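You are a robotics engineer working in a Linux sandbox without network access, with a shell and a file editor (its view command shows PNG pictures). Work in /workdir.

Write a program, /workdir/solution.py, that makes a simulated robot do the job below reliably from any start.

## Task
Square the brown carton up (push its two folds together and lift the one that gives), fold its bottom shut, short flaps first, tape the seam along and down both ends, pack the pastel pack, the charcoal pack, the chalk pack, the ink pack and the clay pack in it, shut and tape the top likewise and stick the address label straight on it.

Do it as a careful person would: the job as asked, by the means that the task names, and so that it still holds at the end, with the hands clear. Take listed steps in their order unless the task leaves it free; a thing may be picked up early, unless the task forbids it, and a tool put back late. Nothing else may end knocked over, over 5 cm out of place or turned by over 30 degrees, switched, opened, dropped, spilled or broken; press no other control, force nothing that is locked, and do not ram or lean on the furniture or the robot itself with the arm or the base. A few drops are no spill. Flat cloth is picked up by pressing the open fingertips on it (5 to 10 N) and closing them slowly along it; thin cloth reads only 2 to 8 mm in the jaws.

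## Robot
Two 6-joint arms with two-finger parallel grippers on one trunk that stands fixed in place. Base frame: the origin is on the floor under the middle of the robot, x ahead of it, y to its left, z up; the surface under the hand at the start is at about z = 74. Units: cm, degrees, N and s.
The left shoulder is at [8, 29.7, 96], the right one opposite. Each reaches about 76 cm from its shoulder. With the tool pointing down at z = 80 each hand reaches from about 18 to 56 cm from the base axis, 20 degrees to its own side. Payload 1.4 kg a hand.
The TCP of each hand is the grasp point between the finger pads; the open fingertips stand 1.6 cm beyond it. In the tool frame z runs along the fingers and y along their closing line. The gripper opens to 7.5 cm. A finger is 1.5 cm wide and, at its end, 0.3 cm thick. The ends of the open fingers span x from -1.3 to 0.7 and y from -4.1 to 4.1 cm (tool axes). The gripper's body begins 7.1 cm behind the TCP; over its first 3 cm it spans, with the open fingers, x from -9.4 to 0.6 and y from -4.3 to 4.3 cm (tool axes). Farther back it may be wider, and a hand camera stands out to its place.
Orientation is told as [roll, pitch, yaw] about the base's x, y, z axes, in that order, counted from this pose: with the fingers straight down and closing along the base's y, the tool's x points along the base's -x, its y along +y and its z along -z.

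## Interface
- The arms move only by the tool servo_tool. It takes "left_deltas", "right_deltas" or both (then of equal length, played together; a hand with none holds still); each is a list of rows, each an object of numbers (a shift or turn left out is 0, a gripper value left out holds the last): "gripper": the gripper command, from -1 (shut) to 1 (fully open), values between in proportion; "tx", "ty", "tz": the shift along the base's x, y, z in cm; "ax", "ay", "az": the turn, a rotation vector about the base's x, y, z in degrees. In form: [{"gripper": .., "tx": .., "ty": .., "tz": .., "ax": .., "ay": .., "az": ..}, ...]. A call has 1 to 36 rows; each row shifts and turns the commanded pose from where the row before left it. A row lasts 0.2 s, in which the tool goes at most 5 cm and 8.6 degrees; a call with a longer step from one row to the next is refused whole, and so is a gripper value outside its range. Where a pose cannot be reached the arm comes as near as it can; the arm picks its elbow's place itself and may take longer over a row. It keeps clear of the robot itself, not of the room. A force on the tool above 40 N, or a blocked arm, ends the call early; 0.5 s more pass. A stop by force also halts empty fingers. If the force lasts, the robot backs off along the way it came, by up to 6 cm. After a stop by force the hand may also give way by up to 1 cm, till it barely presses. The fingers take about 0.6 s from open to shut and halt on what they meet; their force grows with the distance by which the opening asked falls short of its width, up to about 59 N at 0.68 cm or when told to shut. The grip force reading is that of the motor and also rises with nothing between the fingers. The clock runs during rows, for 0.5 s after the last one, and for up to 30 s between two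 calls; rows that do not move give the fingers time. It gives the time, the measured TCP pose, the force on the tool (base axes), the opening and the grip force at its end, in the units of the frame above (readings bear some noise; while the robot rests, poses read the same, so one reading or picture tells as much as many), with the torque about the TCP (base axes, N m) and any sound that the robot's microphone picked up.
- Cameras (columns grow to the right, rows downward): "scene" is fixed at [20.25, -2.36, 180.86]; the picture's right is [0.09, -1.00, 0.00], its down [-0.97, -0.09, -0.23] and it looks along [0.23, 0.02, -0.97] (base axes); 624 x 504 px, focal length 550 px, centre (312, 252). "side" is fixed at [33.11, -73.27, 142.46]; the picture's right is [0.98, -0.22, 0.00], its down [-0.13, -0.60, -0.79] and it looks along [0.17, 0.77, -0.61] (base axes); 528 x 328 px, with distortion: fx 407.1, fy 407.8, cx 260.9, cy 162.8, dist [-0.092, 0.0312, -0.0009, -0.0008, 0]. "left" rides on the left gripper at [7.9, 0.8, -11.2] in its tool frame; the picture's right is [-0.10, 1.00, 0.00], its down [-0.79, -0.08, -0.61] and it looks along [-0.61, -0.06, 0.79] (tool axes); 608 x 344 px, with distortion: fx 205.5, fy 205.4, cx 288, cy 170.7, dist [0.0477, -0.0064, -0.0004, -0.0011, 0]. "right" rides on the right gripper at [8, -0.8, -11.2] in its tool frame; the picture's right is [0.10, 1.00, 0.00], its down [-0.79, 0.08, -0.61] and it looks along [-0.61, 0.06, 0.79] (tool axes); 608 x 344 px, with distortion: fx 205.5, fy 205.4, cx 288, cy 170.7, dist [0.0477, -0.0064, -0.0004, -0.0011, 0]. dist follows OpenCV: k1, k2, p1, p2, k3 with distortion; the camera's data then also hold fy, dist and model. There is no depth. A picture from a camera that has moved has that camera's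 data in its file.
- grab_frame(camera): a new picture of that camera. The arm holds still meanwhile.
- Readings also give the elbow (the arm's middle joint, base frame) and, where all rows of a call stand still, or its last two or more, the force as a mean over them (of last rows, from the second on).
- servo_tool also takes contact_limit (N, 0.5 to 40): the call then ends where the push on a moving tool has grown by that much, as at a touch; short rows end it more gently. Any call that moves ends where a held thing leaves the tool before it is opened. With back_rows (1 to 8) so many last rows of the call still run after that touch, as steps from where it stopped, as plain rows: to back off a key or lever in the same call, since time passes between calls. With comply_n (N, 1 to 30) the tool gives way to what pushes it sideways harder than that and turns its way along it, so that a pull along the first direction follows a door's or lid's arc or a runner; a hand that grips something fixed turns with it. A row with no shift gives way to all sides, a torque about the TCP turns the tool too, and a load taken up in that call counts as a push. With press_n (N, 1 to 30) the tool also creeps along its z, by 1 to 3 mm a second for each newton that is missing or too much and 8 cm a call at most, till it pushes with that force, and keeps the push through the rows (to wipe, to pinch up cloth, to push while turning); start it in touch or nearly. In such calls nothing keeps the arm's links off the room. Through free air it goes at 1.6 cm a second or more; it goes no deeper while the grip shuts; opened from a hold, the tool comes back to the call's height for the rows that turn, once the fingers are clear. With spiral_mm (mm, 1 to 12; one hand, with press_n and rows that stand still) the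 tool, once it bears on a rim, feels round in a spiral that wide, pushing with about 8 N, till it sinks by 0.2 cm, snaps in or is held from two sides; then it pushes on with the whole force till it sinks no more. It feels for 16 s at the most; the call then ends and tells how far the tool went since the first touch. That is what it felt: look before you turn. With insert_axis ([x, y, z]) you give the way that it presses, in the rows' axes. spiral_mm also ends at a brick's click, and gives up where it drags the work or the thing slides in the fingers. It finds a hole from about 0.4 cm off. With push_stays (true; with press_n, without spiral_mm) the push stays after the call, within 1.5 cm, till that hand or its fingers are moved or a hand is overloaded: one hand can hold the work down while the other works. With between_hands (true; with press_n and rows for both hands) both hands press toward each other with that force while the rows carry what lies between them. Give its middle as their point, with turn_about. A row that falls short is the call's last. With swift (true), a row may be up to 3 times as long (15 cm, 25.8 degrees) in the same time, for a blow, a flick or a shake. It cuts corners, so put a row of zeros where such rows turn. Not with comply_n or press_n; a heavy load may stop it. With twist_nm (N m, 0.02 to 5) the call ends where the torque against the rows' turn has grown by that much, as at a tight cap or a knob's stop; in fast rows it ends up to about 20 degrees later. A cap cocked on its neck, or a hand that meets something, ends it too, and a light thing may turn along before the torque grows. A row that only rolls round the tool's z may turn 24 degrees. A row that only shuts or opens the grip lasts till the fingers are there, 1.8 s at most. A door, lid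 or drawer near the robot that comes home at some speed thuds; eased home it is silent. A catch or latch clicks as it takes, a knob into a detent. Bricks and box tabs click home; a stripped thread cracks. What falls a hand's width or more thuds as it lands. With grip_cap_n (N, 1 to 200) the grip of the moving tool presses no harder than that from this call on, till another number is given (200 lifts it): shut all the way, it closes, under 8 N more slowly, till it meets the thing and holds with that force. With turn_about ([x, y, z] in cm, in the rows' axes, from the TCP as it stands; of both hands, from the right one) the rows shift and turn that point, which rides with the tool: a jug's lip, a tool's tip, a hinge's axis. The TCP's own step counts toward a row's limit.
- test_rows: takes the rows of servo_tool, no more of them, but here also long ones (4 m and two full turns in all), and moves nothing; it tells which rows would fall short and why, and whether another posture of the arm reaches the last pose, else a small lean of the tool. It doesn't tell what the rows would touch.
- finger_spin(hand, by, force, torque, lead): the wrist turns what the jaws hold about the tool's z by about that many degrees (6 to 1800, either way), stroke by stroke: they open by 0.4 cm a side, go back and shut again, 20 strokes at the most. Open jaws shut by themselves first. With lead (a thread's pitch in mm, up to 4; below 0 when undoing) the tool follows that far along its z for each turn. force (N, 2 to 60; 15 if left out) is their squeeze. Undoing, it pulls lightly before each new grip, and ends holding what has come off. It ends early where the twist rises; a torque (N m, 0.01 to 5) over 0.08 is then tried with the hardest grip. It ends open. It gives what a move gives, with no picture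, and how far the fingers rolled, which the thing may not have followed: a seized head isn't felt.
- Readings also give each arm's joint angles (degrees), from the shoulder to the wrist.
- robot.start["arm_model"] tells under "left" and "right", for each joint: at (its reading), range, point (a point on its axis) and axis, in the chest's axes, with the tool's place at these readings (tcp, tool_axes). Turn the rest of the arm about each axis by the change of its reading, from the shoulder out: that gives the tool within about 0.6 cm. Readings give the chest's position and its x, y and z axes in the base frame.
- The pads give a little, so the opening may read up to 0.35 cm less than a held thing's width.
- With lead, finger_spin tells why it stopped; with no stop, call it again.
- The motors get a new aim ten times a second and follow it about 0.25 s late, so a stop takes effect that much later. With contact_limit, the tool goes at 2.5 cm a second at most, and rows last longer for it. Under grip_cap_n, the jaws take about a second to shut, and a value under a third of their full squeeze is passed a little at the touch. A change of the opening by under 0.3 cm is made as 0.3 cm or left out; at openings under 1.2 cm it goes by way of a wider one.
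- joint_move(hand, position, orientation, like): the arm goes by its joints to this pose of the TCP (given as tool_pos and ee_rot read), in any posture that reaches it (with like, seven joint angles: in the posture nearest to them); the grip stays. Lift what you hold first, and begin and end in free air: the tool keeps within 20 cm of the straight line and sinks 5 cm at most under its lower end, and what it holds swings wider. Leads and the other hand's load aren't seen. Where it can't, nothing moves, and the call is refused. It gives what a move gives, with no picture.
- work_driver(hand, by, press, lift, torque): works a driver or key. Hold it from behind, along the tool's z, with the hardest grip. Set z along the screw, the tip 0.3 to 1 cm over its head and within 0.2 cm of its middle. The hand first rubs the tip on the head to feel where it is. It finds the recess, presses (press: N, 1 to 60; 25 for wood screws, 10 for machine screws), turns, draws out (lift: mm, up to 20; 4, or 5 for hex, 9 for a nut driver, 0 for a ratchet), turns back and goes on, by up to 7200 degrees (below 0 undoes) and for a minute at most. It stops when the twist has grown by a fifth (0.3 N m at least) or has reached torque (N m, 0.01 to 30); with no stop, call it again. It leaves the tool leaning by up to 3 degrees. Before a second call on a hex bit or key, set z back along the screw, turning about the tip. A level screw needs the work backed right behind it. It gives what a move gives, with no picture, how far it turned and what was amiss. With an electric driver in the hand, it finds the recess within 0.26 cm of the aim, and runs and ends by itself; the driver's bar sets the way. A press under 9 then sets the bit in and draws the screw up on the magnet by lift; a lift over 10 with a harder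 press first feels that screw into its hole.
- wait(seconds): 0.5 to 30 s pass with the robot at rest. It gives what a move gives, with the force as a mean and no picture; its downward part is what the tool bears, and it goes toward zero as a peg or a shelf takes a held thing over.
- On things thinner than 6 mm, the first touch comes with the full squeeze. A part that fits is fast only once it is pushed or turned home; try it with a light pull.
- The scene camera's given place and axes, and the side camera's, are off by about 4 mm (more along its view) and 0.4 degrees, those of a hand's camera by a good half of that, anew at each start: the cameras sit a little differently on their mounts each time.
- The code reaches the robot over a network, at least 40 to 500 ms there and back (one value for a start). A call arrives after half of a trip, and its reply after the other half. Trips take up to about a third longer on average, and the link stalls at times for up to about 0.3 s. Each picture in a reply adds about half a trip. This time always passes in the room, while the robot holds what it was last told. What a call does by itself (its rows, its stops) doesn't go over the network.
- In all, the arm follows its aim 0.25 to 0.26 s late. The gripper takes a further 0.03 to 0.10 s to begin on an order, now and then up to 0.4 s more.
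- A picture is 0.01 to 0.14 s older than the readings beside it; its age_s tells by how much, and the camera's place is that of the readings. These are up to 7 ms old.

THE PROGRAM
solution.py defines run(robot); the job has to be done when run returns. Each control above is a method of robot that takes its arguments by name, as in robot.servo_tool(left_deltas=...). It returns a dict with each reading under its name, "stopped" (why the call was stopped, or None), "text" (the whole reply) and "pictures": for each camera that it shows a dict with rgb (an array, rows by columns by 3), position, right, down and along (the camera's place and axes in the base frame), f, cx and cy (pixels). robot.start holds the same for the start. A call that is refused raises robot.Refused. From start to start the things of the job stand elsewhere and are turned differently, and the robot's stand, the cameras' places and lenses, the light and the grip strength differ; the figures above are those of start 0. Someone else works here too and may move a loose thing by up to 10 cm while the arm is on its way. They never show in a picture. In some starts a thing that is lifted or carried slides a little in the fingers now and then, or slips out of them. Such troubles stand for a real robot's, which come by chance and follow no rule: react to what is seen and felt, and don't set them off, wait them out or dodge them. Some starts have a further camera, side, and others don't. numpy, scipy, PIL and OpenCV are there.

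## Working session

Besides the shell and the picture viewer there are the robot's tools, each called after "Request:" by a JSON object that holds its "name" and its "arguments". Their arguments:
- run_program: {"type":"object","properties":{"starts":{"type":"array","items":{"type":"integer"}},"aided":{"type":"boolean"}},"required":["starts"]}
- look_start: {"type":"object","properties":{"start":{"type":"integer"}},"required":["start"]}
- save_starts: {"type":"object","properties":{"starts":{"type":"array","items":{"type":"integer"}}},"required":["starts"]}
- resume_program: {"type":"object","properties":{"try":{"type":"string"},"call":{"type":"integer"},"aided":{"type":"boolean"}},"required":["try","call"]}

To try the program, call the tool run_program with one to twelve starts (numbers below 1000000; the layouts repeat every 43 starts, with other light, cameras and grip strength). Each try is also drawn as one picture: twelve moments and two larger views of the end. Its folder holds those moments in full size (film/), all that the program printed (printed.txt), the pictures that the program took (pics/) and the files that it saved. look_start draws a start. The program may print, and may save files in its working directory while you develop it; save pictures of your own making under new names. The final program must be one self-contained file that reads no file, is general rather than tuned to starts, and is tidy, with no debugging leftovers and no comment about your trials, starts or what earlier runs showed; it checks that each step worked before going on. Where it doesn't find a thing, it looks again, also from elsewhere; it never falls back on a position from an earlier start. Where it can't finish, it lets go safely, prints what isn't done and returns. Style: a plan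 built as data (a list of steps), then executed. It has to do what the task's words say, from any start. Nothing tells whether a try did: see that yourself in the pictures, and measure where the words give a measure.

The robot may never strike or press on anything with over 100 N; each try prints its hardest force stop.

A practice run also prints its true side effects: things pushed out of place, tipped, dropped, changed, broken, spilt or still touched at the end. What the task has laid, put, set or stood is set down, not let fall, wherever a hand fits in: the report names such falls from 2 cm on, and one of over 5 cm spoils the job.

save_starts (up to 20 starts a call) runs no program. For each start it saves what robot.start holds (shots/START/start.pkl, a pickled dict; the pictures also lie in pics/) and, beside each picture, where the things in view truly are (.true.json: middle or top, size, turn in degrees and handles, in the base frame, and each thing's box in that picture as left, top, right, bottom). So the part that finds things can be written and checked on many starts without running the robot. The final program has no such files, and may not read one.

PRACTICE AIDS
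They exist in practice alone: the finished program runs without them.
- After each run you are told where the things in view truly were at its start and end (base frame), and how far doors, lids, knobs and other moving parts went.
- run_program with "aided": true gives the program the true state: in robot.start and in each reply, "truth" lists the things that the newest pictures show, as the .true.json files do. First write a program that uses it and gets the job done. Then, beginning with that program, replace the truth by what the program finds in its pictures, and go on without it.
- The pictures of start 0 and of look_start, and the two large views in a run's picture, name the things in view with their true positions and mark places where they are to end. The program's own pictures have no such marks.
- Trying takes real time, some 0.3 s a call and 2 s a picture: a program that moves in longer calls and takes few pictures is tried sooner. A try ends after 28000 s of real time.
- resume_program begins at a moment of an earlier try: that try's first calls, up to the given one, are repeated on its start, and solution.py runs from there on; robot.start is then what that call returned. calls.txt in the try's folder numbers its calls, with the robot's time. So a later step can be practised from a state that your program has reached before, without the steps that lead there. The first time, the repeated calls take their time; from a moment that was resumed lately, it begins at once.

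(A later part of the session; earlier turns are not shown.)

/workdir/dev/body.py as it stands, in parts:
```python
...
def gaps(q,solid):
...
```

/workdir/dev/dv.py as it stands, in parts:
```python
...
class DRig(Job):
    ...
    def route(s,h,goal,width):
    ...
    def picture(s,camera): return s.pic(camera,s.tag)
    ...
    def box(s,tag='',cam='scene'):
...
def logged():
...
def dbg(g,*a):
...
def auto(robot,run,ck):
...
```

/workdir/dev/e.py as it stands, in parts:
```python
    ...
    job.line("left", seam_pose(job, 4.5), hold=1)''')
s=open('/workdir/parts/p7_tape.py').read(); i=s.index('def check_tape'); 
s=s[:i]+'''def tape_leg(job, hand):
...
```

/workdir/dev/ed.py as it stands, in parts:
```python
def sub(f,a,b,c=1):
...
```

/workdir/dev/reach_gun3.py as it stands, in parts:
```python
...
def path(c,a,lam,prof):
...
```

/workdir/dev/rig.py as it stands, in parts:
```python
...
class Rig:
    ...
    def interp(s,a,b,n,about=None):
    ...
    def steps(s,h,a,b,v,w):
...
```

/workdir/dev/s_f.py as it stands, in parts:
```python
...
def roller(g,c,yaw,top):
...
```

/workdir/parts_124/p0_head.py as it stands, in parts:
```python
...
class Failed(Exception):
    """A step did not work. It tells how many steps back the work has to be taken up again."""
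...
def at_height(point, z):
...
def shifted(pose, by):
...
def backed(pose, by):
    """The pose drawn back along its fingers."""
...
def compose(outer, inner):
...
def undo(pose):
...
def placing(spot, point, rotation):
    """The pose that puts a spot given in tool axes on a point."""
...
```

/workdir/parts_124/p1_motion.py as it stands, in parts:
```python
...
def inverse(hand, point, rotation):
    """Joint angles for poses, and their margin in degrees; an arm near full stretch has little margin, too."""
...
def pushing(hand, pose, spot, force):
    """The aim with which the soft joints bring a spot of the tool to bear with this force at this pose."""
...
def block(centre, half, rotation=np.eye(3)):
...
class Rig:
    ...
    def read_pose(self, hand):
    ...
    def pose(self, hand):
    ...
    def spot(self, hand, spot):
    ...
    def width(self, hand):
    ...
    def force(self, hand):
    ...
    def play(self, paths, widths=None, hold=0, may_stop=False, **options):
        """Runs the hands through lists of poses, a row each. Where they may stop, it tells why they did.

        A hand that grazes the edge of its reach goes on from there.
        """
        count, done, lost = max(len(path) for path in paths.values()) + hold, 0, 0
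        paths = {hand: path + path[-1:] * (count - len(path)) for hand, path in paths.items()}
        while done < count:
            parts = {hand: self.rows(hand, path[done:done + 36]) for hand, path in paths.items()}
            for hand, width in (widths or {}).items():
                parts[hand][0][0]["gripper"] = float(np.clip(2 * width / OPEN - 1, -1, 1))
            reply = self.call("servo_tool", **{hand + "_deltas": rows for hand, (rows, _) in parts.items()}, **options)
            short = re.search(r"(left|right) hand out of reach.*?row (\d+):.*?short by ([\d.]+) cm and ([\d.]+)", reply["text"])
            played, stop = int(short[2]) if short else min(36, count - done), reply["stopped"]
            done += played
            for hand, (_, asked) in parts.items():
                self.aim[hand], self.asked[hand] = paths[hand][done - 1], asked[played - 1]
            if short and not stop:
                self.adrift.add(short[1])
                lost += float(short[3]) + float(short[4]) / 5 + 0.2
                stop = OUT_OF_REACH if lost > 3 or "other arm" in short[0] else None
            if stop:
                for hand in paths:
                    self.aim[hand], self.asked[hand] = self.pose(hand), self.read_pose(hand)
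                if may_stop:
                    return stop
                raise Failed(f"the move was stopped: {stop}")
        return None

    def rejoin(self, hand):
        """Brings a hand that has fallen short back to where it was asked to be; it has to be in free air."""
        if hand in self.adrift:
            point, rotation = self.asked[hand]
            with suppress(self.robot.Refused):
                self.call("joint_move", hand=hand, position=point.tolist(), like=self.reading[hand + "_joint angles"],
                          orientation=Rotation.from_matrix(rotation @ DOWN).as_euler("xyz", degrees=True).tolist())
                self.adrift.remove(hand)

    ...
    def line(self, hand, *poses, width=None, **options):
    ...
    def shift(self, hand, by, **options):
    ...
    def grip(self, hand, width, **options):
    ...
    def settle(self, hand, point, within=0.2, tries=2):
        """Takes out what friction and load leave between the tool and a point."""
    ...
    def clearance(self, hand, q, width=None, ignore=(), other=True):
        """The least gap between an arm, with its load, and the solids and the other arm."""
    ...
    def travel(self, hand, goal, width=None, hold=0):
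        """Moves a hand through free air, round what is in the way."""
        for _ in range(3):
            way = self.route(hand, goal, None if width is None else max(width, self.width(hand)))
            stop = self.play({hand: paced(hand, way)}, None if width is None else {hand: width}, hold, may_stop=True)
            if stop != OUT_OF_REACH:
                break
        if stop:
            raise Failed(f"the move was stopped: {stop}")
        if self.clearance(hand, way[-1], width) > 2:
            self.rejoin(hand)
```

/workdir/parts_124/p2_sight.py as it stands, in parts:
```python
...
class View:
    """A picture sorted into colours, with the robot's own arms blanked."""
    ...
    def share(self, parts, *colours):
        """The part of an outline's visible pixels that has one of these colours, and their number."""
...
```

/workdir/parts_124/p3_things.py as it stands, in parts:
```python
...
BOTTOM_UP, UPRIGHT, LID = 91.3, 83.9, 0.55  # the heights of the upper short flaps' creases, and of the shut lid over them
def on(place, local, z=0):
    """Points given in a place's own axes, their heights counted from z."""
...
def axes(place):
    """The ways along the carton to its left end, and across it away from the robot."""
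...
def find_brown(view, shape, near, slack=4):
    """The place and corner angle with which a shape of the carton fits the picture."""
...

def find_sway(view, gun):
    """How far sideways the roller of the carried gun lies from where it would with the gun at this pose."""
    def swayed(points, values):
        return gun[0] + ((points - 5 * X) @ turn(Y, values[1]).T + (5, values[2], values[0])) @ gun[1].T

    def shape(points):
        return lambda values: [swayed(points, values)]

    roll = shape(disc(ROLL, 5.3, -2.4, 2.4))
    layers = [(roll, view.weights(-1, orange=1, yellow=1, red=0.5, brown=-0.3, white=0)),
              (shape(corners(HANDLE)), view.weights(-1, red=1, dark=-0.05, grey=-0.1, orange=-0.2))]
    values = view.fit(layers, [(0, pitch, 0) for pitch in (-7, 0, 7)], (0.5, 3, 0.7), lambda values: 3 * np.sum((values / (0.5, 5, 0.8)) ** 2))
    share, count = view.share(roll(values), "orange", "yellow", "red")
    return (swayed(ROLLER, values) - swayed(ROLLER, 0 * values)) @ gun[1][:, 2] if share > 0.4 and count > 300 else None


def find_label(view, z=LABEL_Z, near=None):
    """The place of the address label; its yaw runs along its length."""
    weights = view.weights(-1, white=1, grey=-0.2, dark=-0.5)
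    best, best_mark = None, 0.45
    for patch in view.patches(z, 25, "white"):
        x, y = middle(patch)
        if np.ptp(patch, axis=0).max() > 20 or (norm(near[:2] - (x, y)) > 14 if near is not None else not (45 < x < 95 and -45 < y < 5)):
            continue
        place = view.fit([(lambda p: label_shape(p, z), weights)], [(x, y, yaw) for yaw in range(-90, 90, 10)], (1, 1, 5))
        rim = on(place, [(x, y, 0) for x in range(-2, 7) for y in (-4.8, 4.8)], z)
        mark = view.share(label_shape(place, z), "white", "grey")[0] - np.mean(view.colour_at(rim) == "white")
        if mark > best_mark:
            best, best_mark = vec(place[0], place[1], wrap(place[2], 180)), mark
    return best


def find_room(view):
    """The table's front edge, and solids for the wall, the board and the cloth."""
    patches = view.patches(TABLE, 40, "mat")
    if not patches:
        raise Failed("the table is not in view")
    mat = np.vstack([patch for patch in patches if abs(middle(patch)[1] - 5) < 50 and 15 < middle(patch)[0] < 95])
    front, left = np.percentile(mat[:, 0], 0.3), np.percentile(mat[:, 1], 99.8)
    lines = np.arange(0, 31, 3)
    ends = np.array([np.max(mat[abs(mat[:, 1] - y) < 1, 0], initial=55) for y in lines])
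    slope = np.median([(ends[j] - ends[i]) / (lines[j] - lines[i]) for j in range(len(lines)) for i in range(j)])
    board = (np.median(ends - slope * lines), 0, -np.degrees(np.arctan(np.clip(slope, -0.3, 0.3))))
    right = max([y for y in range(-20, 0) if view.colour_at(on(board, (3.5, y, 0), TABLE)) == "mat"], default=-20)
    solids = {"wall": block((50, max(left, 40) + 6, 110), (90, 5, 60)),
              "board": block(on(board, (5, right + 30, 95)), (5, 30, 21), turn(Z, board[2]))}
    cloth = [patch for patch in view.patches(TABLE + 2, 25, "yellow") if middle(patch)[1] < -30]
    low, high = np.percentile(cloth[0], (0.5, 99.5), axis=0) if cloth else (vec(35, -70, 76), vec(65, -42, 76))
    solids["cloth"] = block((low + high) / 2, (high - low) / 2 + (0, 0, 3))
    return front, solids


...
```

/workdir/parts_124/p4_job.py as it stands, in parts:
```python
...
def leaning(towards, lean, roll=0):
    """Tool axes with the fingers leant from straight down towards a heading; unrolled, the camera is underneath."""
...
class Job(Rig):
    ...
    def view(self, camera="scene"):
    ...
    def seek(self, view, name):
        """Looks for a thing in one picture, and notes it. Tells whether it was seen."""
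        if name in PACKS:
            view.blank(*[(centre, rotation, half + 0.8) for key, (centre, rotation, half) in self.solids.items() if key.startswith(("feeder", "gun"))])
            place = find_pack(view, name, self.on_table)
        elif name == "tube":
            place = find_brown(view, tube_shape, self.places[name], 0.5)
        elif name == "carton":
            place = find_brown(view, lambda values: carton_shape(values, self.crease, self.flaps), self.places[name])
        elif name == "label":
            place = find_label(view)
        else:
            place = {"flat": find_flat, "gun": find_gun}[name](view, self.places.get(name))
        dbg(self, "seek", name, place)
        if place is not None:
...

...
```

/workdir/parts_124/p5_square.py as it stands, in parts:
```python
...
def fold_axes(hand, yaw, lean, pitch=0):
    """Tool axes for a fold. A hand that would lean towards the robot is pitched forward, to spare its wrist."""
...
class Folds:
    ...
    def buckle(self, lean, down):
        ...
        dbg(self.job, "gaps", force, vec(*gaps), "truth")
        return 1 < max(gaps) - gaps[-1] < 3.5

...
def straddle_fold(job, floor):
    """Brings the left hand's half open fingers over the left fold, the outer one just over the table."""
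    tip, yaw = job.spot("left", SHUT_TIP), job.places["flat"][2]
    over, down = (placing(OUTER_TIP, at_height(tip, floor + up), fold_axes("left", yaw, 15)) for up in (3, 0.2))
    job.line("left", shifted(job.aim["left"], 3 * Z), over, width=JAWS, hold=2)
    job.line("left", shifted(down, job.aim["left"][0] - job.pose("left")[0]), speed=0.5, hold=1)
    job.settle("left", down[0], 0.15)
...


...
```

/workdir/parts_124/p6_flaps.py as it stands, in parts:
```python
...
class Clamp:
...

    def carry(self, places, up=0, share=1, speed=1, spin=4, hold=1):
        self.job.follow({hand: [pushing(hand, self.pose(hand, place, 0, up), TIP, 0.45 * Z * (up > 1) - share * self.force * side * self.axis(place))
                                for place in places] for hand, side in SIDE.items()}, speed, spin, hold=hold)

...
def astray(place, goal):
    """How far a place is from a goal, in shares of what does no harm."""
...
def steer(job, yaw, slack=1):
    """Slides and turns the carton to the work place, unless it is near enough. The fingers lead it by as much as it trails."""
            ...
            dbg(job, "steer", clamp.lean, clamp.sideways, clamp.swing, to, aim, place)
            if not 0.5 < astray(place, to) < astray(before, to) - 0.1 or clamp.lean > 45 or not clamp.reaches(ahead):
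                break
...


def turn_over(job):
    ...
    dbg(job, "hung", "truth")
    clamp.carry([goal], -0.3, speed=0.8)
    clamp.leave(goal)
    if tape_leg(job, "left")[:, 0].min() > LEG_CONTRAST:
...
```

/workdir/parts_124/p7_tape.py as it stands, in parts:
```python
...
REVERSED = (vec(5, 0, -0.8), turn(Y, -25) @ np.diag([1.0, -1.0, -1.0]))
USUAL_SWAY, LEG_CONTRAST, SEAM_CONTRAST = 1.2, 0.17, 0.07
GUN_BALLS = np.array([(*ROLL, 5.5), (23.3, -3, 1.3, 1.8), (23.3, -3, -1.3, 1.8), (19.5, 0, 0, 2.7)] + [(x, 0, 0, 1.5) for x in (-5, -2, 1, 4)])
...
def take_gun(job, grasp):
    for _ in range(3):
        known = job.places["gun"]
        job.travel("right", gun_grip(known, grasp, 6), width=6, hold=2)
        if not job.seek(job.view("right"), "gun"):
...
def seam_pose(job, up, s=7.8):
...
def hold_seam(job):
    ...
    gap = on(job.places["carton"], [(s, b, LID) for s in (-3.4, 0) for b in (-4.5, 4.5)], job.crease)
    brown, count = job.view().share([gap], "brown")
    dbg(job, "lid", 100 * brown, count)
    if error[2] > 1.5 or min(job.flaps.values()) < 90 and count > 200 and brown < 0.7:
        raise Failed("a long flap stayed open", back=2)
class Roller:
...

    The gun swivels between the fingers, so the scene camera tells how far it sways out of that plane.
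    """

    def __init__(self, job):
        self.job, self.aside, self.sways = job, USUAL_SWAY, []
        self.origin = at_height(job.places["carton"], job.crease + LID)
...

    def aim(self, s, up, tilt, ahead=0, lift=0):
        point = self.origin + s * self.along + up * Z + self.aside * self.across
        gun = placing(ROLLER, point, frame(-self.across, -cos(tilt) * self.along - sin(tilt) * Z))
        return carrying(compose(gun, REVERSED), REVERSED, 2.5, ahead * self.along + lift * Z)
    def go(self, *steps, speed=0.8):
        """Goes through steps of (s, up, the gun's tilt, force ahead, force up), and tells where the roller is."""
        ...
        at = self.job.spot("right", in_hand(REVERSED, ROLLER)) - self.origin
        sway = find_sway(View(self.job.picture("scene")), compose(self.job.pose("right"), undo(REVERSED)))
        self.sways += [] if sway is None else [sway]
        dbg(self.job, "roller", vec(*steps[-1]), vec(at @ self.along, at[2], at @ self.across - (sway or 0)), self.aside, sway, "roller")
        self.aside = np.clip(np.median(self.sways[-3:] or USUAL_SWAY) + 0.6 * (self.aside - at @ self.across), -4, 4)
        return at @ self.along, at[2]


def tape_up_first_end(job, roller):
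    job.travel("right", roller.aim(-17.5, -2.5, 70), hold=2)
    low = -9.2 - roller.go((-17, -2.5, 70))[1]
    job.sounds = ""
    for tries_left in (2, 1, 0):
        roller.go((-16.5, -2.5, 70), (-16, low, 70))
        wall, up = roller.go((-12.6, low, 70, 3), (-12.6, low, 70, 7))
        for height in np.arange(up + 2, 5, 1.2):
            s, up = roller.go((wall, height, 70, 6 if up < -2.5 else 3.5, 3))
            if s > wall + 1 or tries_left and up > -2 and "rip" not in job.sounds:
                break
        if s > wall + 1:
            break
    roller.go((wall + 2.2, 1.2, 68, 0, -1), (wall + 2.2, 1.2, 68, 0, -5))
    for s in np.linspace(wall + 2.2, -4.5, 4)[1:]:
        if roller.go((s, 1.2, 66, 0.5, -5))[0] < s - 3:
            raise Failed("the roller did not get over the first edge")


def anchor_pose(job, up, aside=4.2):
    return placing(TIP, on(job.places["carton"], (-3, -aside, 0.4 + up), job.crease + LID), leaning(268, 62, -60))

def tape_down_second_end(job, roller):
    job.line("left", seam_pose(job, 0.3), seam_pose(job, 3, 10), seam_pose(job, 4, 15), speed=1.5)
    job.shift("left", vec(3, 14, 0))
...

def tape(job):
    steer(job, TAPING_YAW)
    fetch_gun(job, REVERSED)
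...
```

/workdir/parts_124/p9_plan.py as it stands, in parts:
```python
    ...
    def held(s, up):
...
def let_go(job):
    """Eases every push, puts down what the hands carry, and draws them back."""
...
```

```bash
cd /workdir/dev; cat ed.py; cat > e1.py <<'E'
from ed import sub
sub('p1','''        A hand that grazes the edge of its reach goes on from there.
''','''        A hand goes on where it grazes the edge of its reach, and where a thing that it only pushed leaves its open fingers.
''')
sub('p1','''            if stop:
                for hand in paths:
                    self.aim[hand], self.asked[hand] = self.pose(hand), self.read_pose(hand)
                if may_stop:
                    return stop
                raise Failed(f"the move was stopped: {stop}")
''','''            if stop:
                self.adrift.update(paths)
                for hand in paths:
                    self.aim[hand], self.asked[hand] = self.pose(hand), self.read_pose(hand)
                gone = re.search(r"row (\\d+) \\((left|right) hand\\): the held thing left", stop)
                if gone and not self.held[gone[2]] and self.width(gone[2]) > 1:
                    done -= max(played - int(gone[1]), 1)
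                elif may_stop:
                    return stop
                else:
                    raise Failed(f"the move was stopped: {stop}")
''')
sub('p1','''        """Brings a hand that has fallen short back to where it was asked to be; it has to be in free air."""
        if hand in self.adrift:
''','''        """Brings a hand that was stopped or has fallen short back to where it was asked to be, if it is in free air."""
        if hand in self.adrift and self.clearance(hand, inverse(hand, *self.aim[hand])[0]) > 2:
''')
sub('p1','''        for _ in range(3):
            way = self.route(''','''        for _ in range(3):
            self.rejoin(hand)
            way = self.route(''')
sub('p1','''        if self.clearance(hand, way[-1], width) > 2:
            self.rejoin(hand)
''','''        self.rejoin(hand)
''')
sub('p3','solids for the wall, the board','solids for the wall, its window sill, the board')
sub('p3','''    solids = {"wall": block((50, max(left, 40) + 6, 110), (90, 5, 60)),
''','''    solids = {"wall": block((50, max(left, 40) + 6, 110), (90, 5, 60)), "sill": block((front - 37.5, max(left, 40), 98), (40, 5, 3)),
''')
sub('p4','''            place = find_brown(view, tube_shape, self.places[name], 0.5)
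''','''            place = find_brown(view, tube_shape, self.places[name], 0.5)
            place = place if place is not None and abs(place[3] - 90) < 25 else None
''')
sub('p5','return 1 < max(gaps) - gaps[-1] < 3.5','return 1 < max(gaps) - gaps[-1] < 3.5 and gaps[-1] < 37')
sub('p5','''    tip, yaw = job.spot("left", SHUT_TIP), job.places["flat"][2]
    over, down = (placing(OUTER_TIP, at_height(tip, floor + up), fold_axes("left", yaw, 15)) for up in (3, 0.2))
    job.line("left", shifted(job.aim["left"], 3 * Z), over, width=JAWS, hold=2)
''','''    tip = job.spot("left", SHUT_TIP)
    job.shift("left", 3 * Z)
    if job.seek(job.view(), "flat"):
        along = axes(job.places["flat"])[0]
        tip += (on(job.places["flat"], (20, 0, 0)) - tip) @ along * along
    over, down = (placing(OUTER_TIP, at_height(tip, floor + up), fold_axes("left", job.places["flat"][2], 15)) for up in (3, 0.2))
    job.line("left", over, width=JAWS, hold=2)
''')
sub('p6','''    def carry(self, places, up=0, share=1, speed=1, spin=4, hold=1):''','''    def carry(self, places, up=0, share=1, speed=1, spin=4, hold=1, **options):''')
sub('p6','''for hand, side in SIDE.items()}, speed, spin, hold=hold)''','''for hand, side in SIDE.items()}, speed, spin, hold=hold, **options)''')
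sub('p6','''    clamp.carry([goal], -0.3, speed=0.8)
''','''    clamp.carry([goal], 2.5, hold=0)
    clamp.carry([goal], 0, speed=0.3, may_stop=True)
''')
sub('p6','astray(before, to) - 0.1 or','astray(before, to) + 0.3 or')
sub('p7','USUAL_SWAY, LEG_CONTRAST, SEAM_CONTRAST = 1.2, 0.17, 0.07','LEG_CONTRAST, SEAM_CONTRAST = 0.17, 0.07')
sub('p7','''    brown, count = job.view().share([gap], "brown")
    dbg(job, "lid", 100 * brown, count)
    if error[2] > 1.5 or min(job.flaps.values()) < 90 and count > 200 and brown < 0.7:''','''    inside, count = job.view().share([gap], "mat", "green", "blue", "red")
    dbg(job, "lid", 100 * inside, count)
    if error[2] > 1.5 or count > 200 and inside > 0.15:''')
sub('p7','''    The gun swivels between the fingers, so the scene camera tells how far it sways out of that plane.
''','''    The gun's weight makes it sway towards the robot, the more the steeper it stands.
''')
sub('p7','self.job, self.aside, self.sways = job, USUAL_SWAY, []','self.job, self.lag, self.aside = job, 0, 0')
sub('p7','''        point = self.origin + s * self.along + up * Z + self.aside * self.across
''','''        point = self.origin + s * self.along + up * Z + (self.sway(tilt) + 0.6 * self.lag) * self.across
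''')
sub('p7','''    def aim(self, s, up, tilt, ahead=0, lift=0):''','''    def sway(self, tilt):
        return self.aside + np.interp(tilt, (38, 70), (1, 1.7))

    def aim(self, s, up, tilt, ahead=0, lift=0):''')
sub('p7','''        sway = find_sway(View(self.job.picture("scene")), compose(self.job.pose("right"), undo(REVERSED)))
        self.sways += [] if sway is None else [sway]
        dbg(self.job, "roller", vec(*steps[-1]), vec(at @ self.along, at[2], at @ self.across - (sway or 0)), self.aside, sway, "roller")
        self.aside = np.clip(np.median(self.sways[-3:] or USUAL_SWAY) + 0.6 * (self.aside - at @ self.across), -4, 4)
''','''        dbg(self.job, "roller", vec(*steps[-1]), vec(at @ self.along, at[2], at @ self.across), self.lag, None, "roller")
        self.lag = np.clip(self.sway(steps[-1][2]) + 0.6 * self.lag - at @ self.across, -4, 4)
''')
s=open('/workdir/parts/p7_tape.py').read()
a=s.index('def tape_up_first_end'); b=s.index('def anchor_pose')
s=s[:a]+'''def tape_up_first_end(job, roller):
    """Rolls up the far end wall and over its edge. Where no tape is heard to run, it starts again a little to one side."""
    job.travel("right", roller.aim(-17.5, -2.5, 76), hold=2)
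    low = -8.7 - roller.go((-17, -2.5, 76))[1]
    job.sounds = ""
    for roller.aside, last in ((0, False), (1.3, False), (-1.3, False), (0, True)):
        roller.go((-16.5, -2.5, 76), (-16, low, 76))
        wall, up = roller.go((-12.6, low, 76, 3), (-12.6, low, 76, 7))
        for height in np.arange(up + 2, 5, 1.2):
            s, up = roller.go((wall, height, np.interp(up, (-4, 0), (76, 71)), 6 if up < -1.5 else 4.5, 3))
            if s > wall + 1 or not last and up > -1.8 and "rip" not in job.sounds:
                break
        if s > wall + 1:
            break
    roller.go((wall + 2, 1.7, 69), (wall + 2, 1.2, 69, 0, -5))
    for s in np.linspace(wall + 2, -4.6, 4)[1:]:
        if roller.go((s, 1.2, 69, 0.5, -5))[0] < s - 3:
            raise Failed("the roller did not get over the first edge")


'''+s[b:]
open('/workdir/parts/p7_tape.py','w').write(s)
sub('p7','job.line("left", seam_pose(job, 0.3), seam_pose(job, 3, 10),','job.line("left", seam_pose(job, 0.5, 9.3), seam_pose(job, 3, 11),')
sub('p7','''def tape(job):
    steer(job, TAPING_YAW)''','''def tape(job):
    steer(job, TAPING_YAW + 2)''')
s=open('/workdir/parts/p3_things.py').read()
a=s.index('def find_sway'); b=s.index('def find_label')
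open('/workdir/parts/p3_things.py','w').write(s[:a]+s[b:])
E
python3 e1.py; grep CHECK ../runs/124_start8/log.txt | sed -n 11,15p
cat > ../solution.py <<'E'
import sys; sys.path.insert(0,'/workdir/dev')
from dv import *
def run(robot):
    with logged():
        g=auto(robot,'124',12)
        V0=[(268,62,-60,0,18,-3),(268,62,0,3,18,-3),(268,72,-90,0,18,-3),(268,62,-60,0,12,-3),(268,50,-15,3,18,-3),(268,62,0,0,18,-3)]
        for head,lean,roll,w,F,s in V0*2:
            steer(g,155,1.6)
            def P(up,aside=4.2): return placing(TIP,on(g.places['carton'],(s,-aside,0.4+up),g.crease+LID),leaning(head,lean,roll))
            al=axes(g.places['carton'])[0]
            try:
                g.travel('left',P(3),width=w,hold=1); g.settle('left',P(3)[0],0.3,1)
                g.line('left',P(0),pushing('left',P(0),TIP,-F*Z),speed=0.9,hold=2); a=g.spot('left',TIP); Fz=g.force('left'); c0=g.box(None)[0]
                g.line('left',pushing('left',P(0),TIP,-F*Z+10*al),speed=0.6,hold=5); b=g.spot('left',TIP); c1=g.box(None)[0]
                g.line('left',pushing('left',P(0),TIP,-F*Z-3*al),speed=0.6,hold=10); here=g.pose('left')
                g.line('left',here,shifted(here,2.5*Z),speed=1,hold=2); c2=g.box(None)[0]
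                print(head,lean,roll,w,F,s,'F',Fz,'z',round(a[2]-g.crease-LID,1),'tip moved',round((b-a)@al,1),'box moved',None if c0 is None or c1 is None else round((c1-c0)@al,1),'box z after',None if c2 is None else c2[2])
                if c2 is not None and c2[2]>87.2:
                    g.line('left',shifted(here,0.5*Z),speed=0.6); g.grip('left',5); g.line('left',backed(shifted(here,0.5*Z),3),speed=3); print('   after opening+backing',g.box(None)[0])
                g.travel('left',ASIDE)
            except Failed as e: print('fail',e); let_go(g)
E
```

```text
def sub(f,a,b,c=1):
    import glob
    p=glob.glob('/workdir/parts/%s*.py'%f[:2])[0]; s=open(p).read(); assert s.count(a)>=1,(f,a); open(p,'w').write(s.replace(a,b) if c==0 else s.replace(a,b,c))
CHECKPOINT 10 call 205 t 356.8
CHECKPOINT 11 call 233 t 389.4
CHECKPOINT 12 call 388 t 541.1
CHECKPOINT 13 call 416 t 589.1
CHECKPOINT 14 call 434 t 618.6
```

```bash
cd /workdir; cat solution.py; ls runs | tail -12; wc -l parts/*
```

```text
import sys; sys.path.insert(0,'/workdir/dev')
from dv import *
def run(robot):
    with logged():
        g=auto(robot,'124',12)
        V0=[(268,62,-60,0,18,-3),(268,62,0,3,18,-3),(268,72,-90,0,18,-3),(268,62,-60,0,12,-3),(268,50,-15,3,18,-3),(268,62,0,0,18,-3)]
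        for head,lean,roll,w,F,s in V0*2:
            steer(g,155,1.6)
            def P(up,aside=4.2): return placing(TIP,on(g.places['carton'],(s,-aside,0.4+up),g.crease+LID),leaning(head,lean,roll))
            al=axes(g.places['carton'])[0]
            try:
                g.travel('left',P(3),width=w,hold=1); g.settle('left',P(3)[0],0.3,1)
                g.line('left',P(0),pushing('left',P(0),TIP,-F*Z),speed=0.9,hold=2); a=g.spot('left',TIP); Fz=g.force('left'); c0=g.box(None)[0]
                g.line('left',pushing('left',P(0),TIP,-F*Z+10*al),speed=0.6,hold=5); b=g.spot('left',TIP); c1=g.box(None)[0]
                g.line('left',pushing('left',P(0),TIP,-F*Z-3*al),speed=0.6,hold=10); here=g.pose('left')
                g.line('left',here,shifted(here,2.5*Z),speed=1,hold=2); c2=g.box(None)[0]
                print(head,lean,roll,w,F,s,'F',Fz,'z',round(a[2]-g.crease-LID,1),'tip moved',round((b-a)@al,1),'box moved',None if c0 is None or c1 is None else round((c1-c0)@al,1),'box z after',None if c2 is None else c2[2])
                if c2 is not None and c2[2]>87.2:
                    g.line('left',shifted(here,0.5*Z),speed=0.6); g.grip('left',5); g.line('left',backed(shifted(here,0.5*Z),3),speed=3); print('   after opening+backing',g.box(None)[0])
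                g.travel('left',ASIDE)
            except Failed as e: print('fail',e); let_go(g)
123_start37
123_start4
123_start7
123_start8
124_start13
124_start16
124_start2
124_start3
124_start30
124_start37
124_start7
124_start8
    97 parts/p0_head.py
   331 parts/p1_motion.py
   148 parts/p2_sight.py
   183 parts/p3_things.py
   225 parts/p4_job.py
   302 parts/p5_square.py
   304 parts/p6_flaps.py
   273 parts/p7_tape.py
   207 parts/p8_packs.py
   195 parts/p9_plan.py
  2265 total
```

Request:
{"name": "resume_program", "arguments": {"try": "124_start8", "call": 388, "aided": true}}

```text
start 8: the program ran to its end; ended at 868 s after 145 calls; force stops 0; side effects: none; picture: runs/125_start8/film.png
truly, at the start (base frame, cm): brown carton middle [33.0, 4.7, 74.2], turned -102.0 degrees; pastel pack middle [28.2, 24.6, 75.2], turned 89.0 degrees; brown carton inside top [28.6, 5.7, 81.8], turned -102.0 degrees; charcoal pack middle [24.1, 35.3, 75.1], turned 13.0 degrees; chalk pack middle [41.5, 24.2, 75.4], turned 131.0 degrees; ink pack middle [42.1, 35.1, 76.0], turned 126.0 degrees; clay pack middle [54.6, 28.8, 75.2], turned 15.0 degrees; address label middle [64.5, -21.6, 81.5], turned -66.0 degrees; brown carton back bottom flap middle [21.2, -8.1, 75.1], turned to 0.0 degrees (shut 90.0, open 0.0); brown carton back wall middle [29.9, -9.9, 75.1], turned to 178.0 degrees (shut 90.0, open 0.0); brown carton front bottom flap middle [24.3, 6.6, 74.2], turned to 0.0 degrees (shut 90.0, open 0.0); brown carton left bottom flap middle [25.4, 9.9, 74.8], turned to 0.0 degrees (shut 90.0, open 0.0); brown carton left wall middle [33.7, 8.2, 74.8], turned to 2.0 degrees (shut 90.0, open 0.0); brown carton back top flap middle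 [38.6, -11.8, 75.1], turned to 0.0 degrees (shut 90.0, open 0.0); brown carton front top flap middle [41.7, 2.9, 74.2], turned to 0.0 degrees (shut 90.0, open 0.0); brown carton left top flap middle [42.0, 6.4, 74.8], turned to 0.0 degrees (shut 90.0, open 0.0)
truly, at the end (base frame, cm): brown carton middle [40.4, 7.5, 86.6], turned 154.0 degrees; pastel pack middle [28.2, 24.6, 75.2], turned 89.0 degrees; brown carton inside top [37.0, 0.6, 91.1], turned 154.0 degrees; charcoal pack middle [24.1, 35.3, 75.1], turned 13.0 degrees; chalk pack middle [41.5, 24.2, 75.4], turned 131.0 degrees; ink pack middle [42.1, 35.1, 76.0], turned 126.0 degrees; clay pack middle [54.6, 28.8, 75.2], turned 15.0 degrees; address label middle [64.5, -21.6, 81.5], turned -66.0 degrees; brown carton back wall middle [33.8, -6.4, 86.6], turned to 89.3 degrees (shut 90.0, open 0.0); brown carton back bottom flap middle [35.5, -3.0, 91.7], turned to 90.3 degrees (shut 90.0, open 0.0); brown carton left bottom flap middle [43.7, -2.8, 90.8], turned to 97.8 degrees (shut 90.0, open 0.0); brown carton right bottom flap middle [30.5, 3.9, 91.0], turned to 95.5 degrees (shut 90.0, open 0.0); brown carton front bottom flap middle [38.7, 4.0, 91.7], turned to 90.6 degrees (shut 90.0, open 0.0); brown carton back top flap middle [33.8, -6.4, 77.8], turned to 0.4 degrees (shut 90.0, open 0.0); brown carton left wall middle [47.1, -4.4, 86.6], turned to 90.7 degrees (shut 90.0, open 0.0); brown carton right wall middle [27.1, 5.5, 86.6], turned to 90.7 degrees (shut 90.0, open 0.0)
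truly, parts that move: brown carton back bottom flap turns from 90 (shut) to 0 (open) degrees: 0 at the start, -0.7 to 90.8 on the way, 90.3 at the end; brown carton back wall turns from 90 (shut) to 0 (open) degrees: 178 at the start, 45 to 178 on the way, 89.3 at the end; brown carton front bottom flap turns from 90 (shut) to 0 (open) degrees: 0 at the start, -14.5 to 90.6 on the way, 90.6 at the end; brown carton left bottom flap turns from 90 (shut) to 0 (open) degrees: 0 at the start, 0 to 167.8 on the way, 97.8 at the end; brown carton left wall turns from 90 (shut) to 0 (open) degrees: 2 at the start, 2 to 135 on the way, 90.7 at the end; brown carton back top flap turns from 90 (shut) to 0 (open) degrees: 0 at the start, -0.2 to 3 on the way, 0.4 at the end; brown carton front top flap turns from 90 (shut) to 0 (open) degrees: 0 at the start, -1 to 1.8 on the way, -0 at the end; brown carton left top flap turns from 90 (shut) to 0 (open) degrees: 0 at the start, 0 to 0.5 on the way, 0.4 at the end
```

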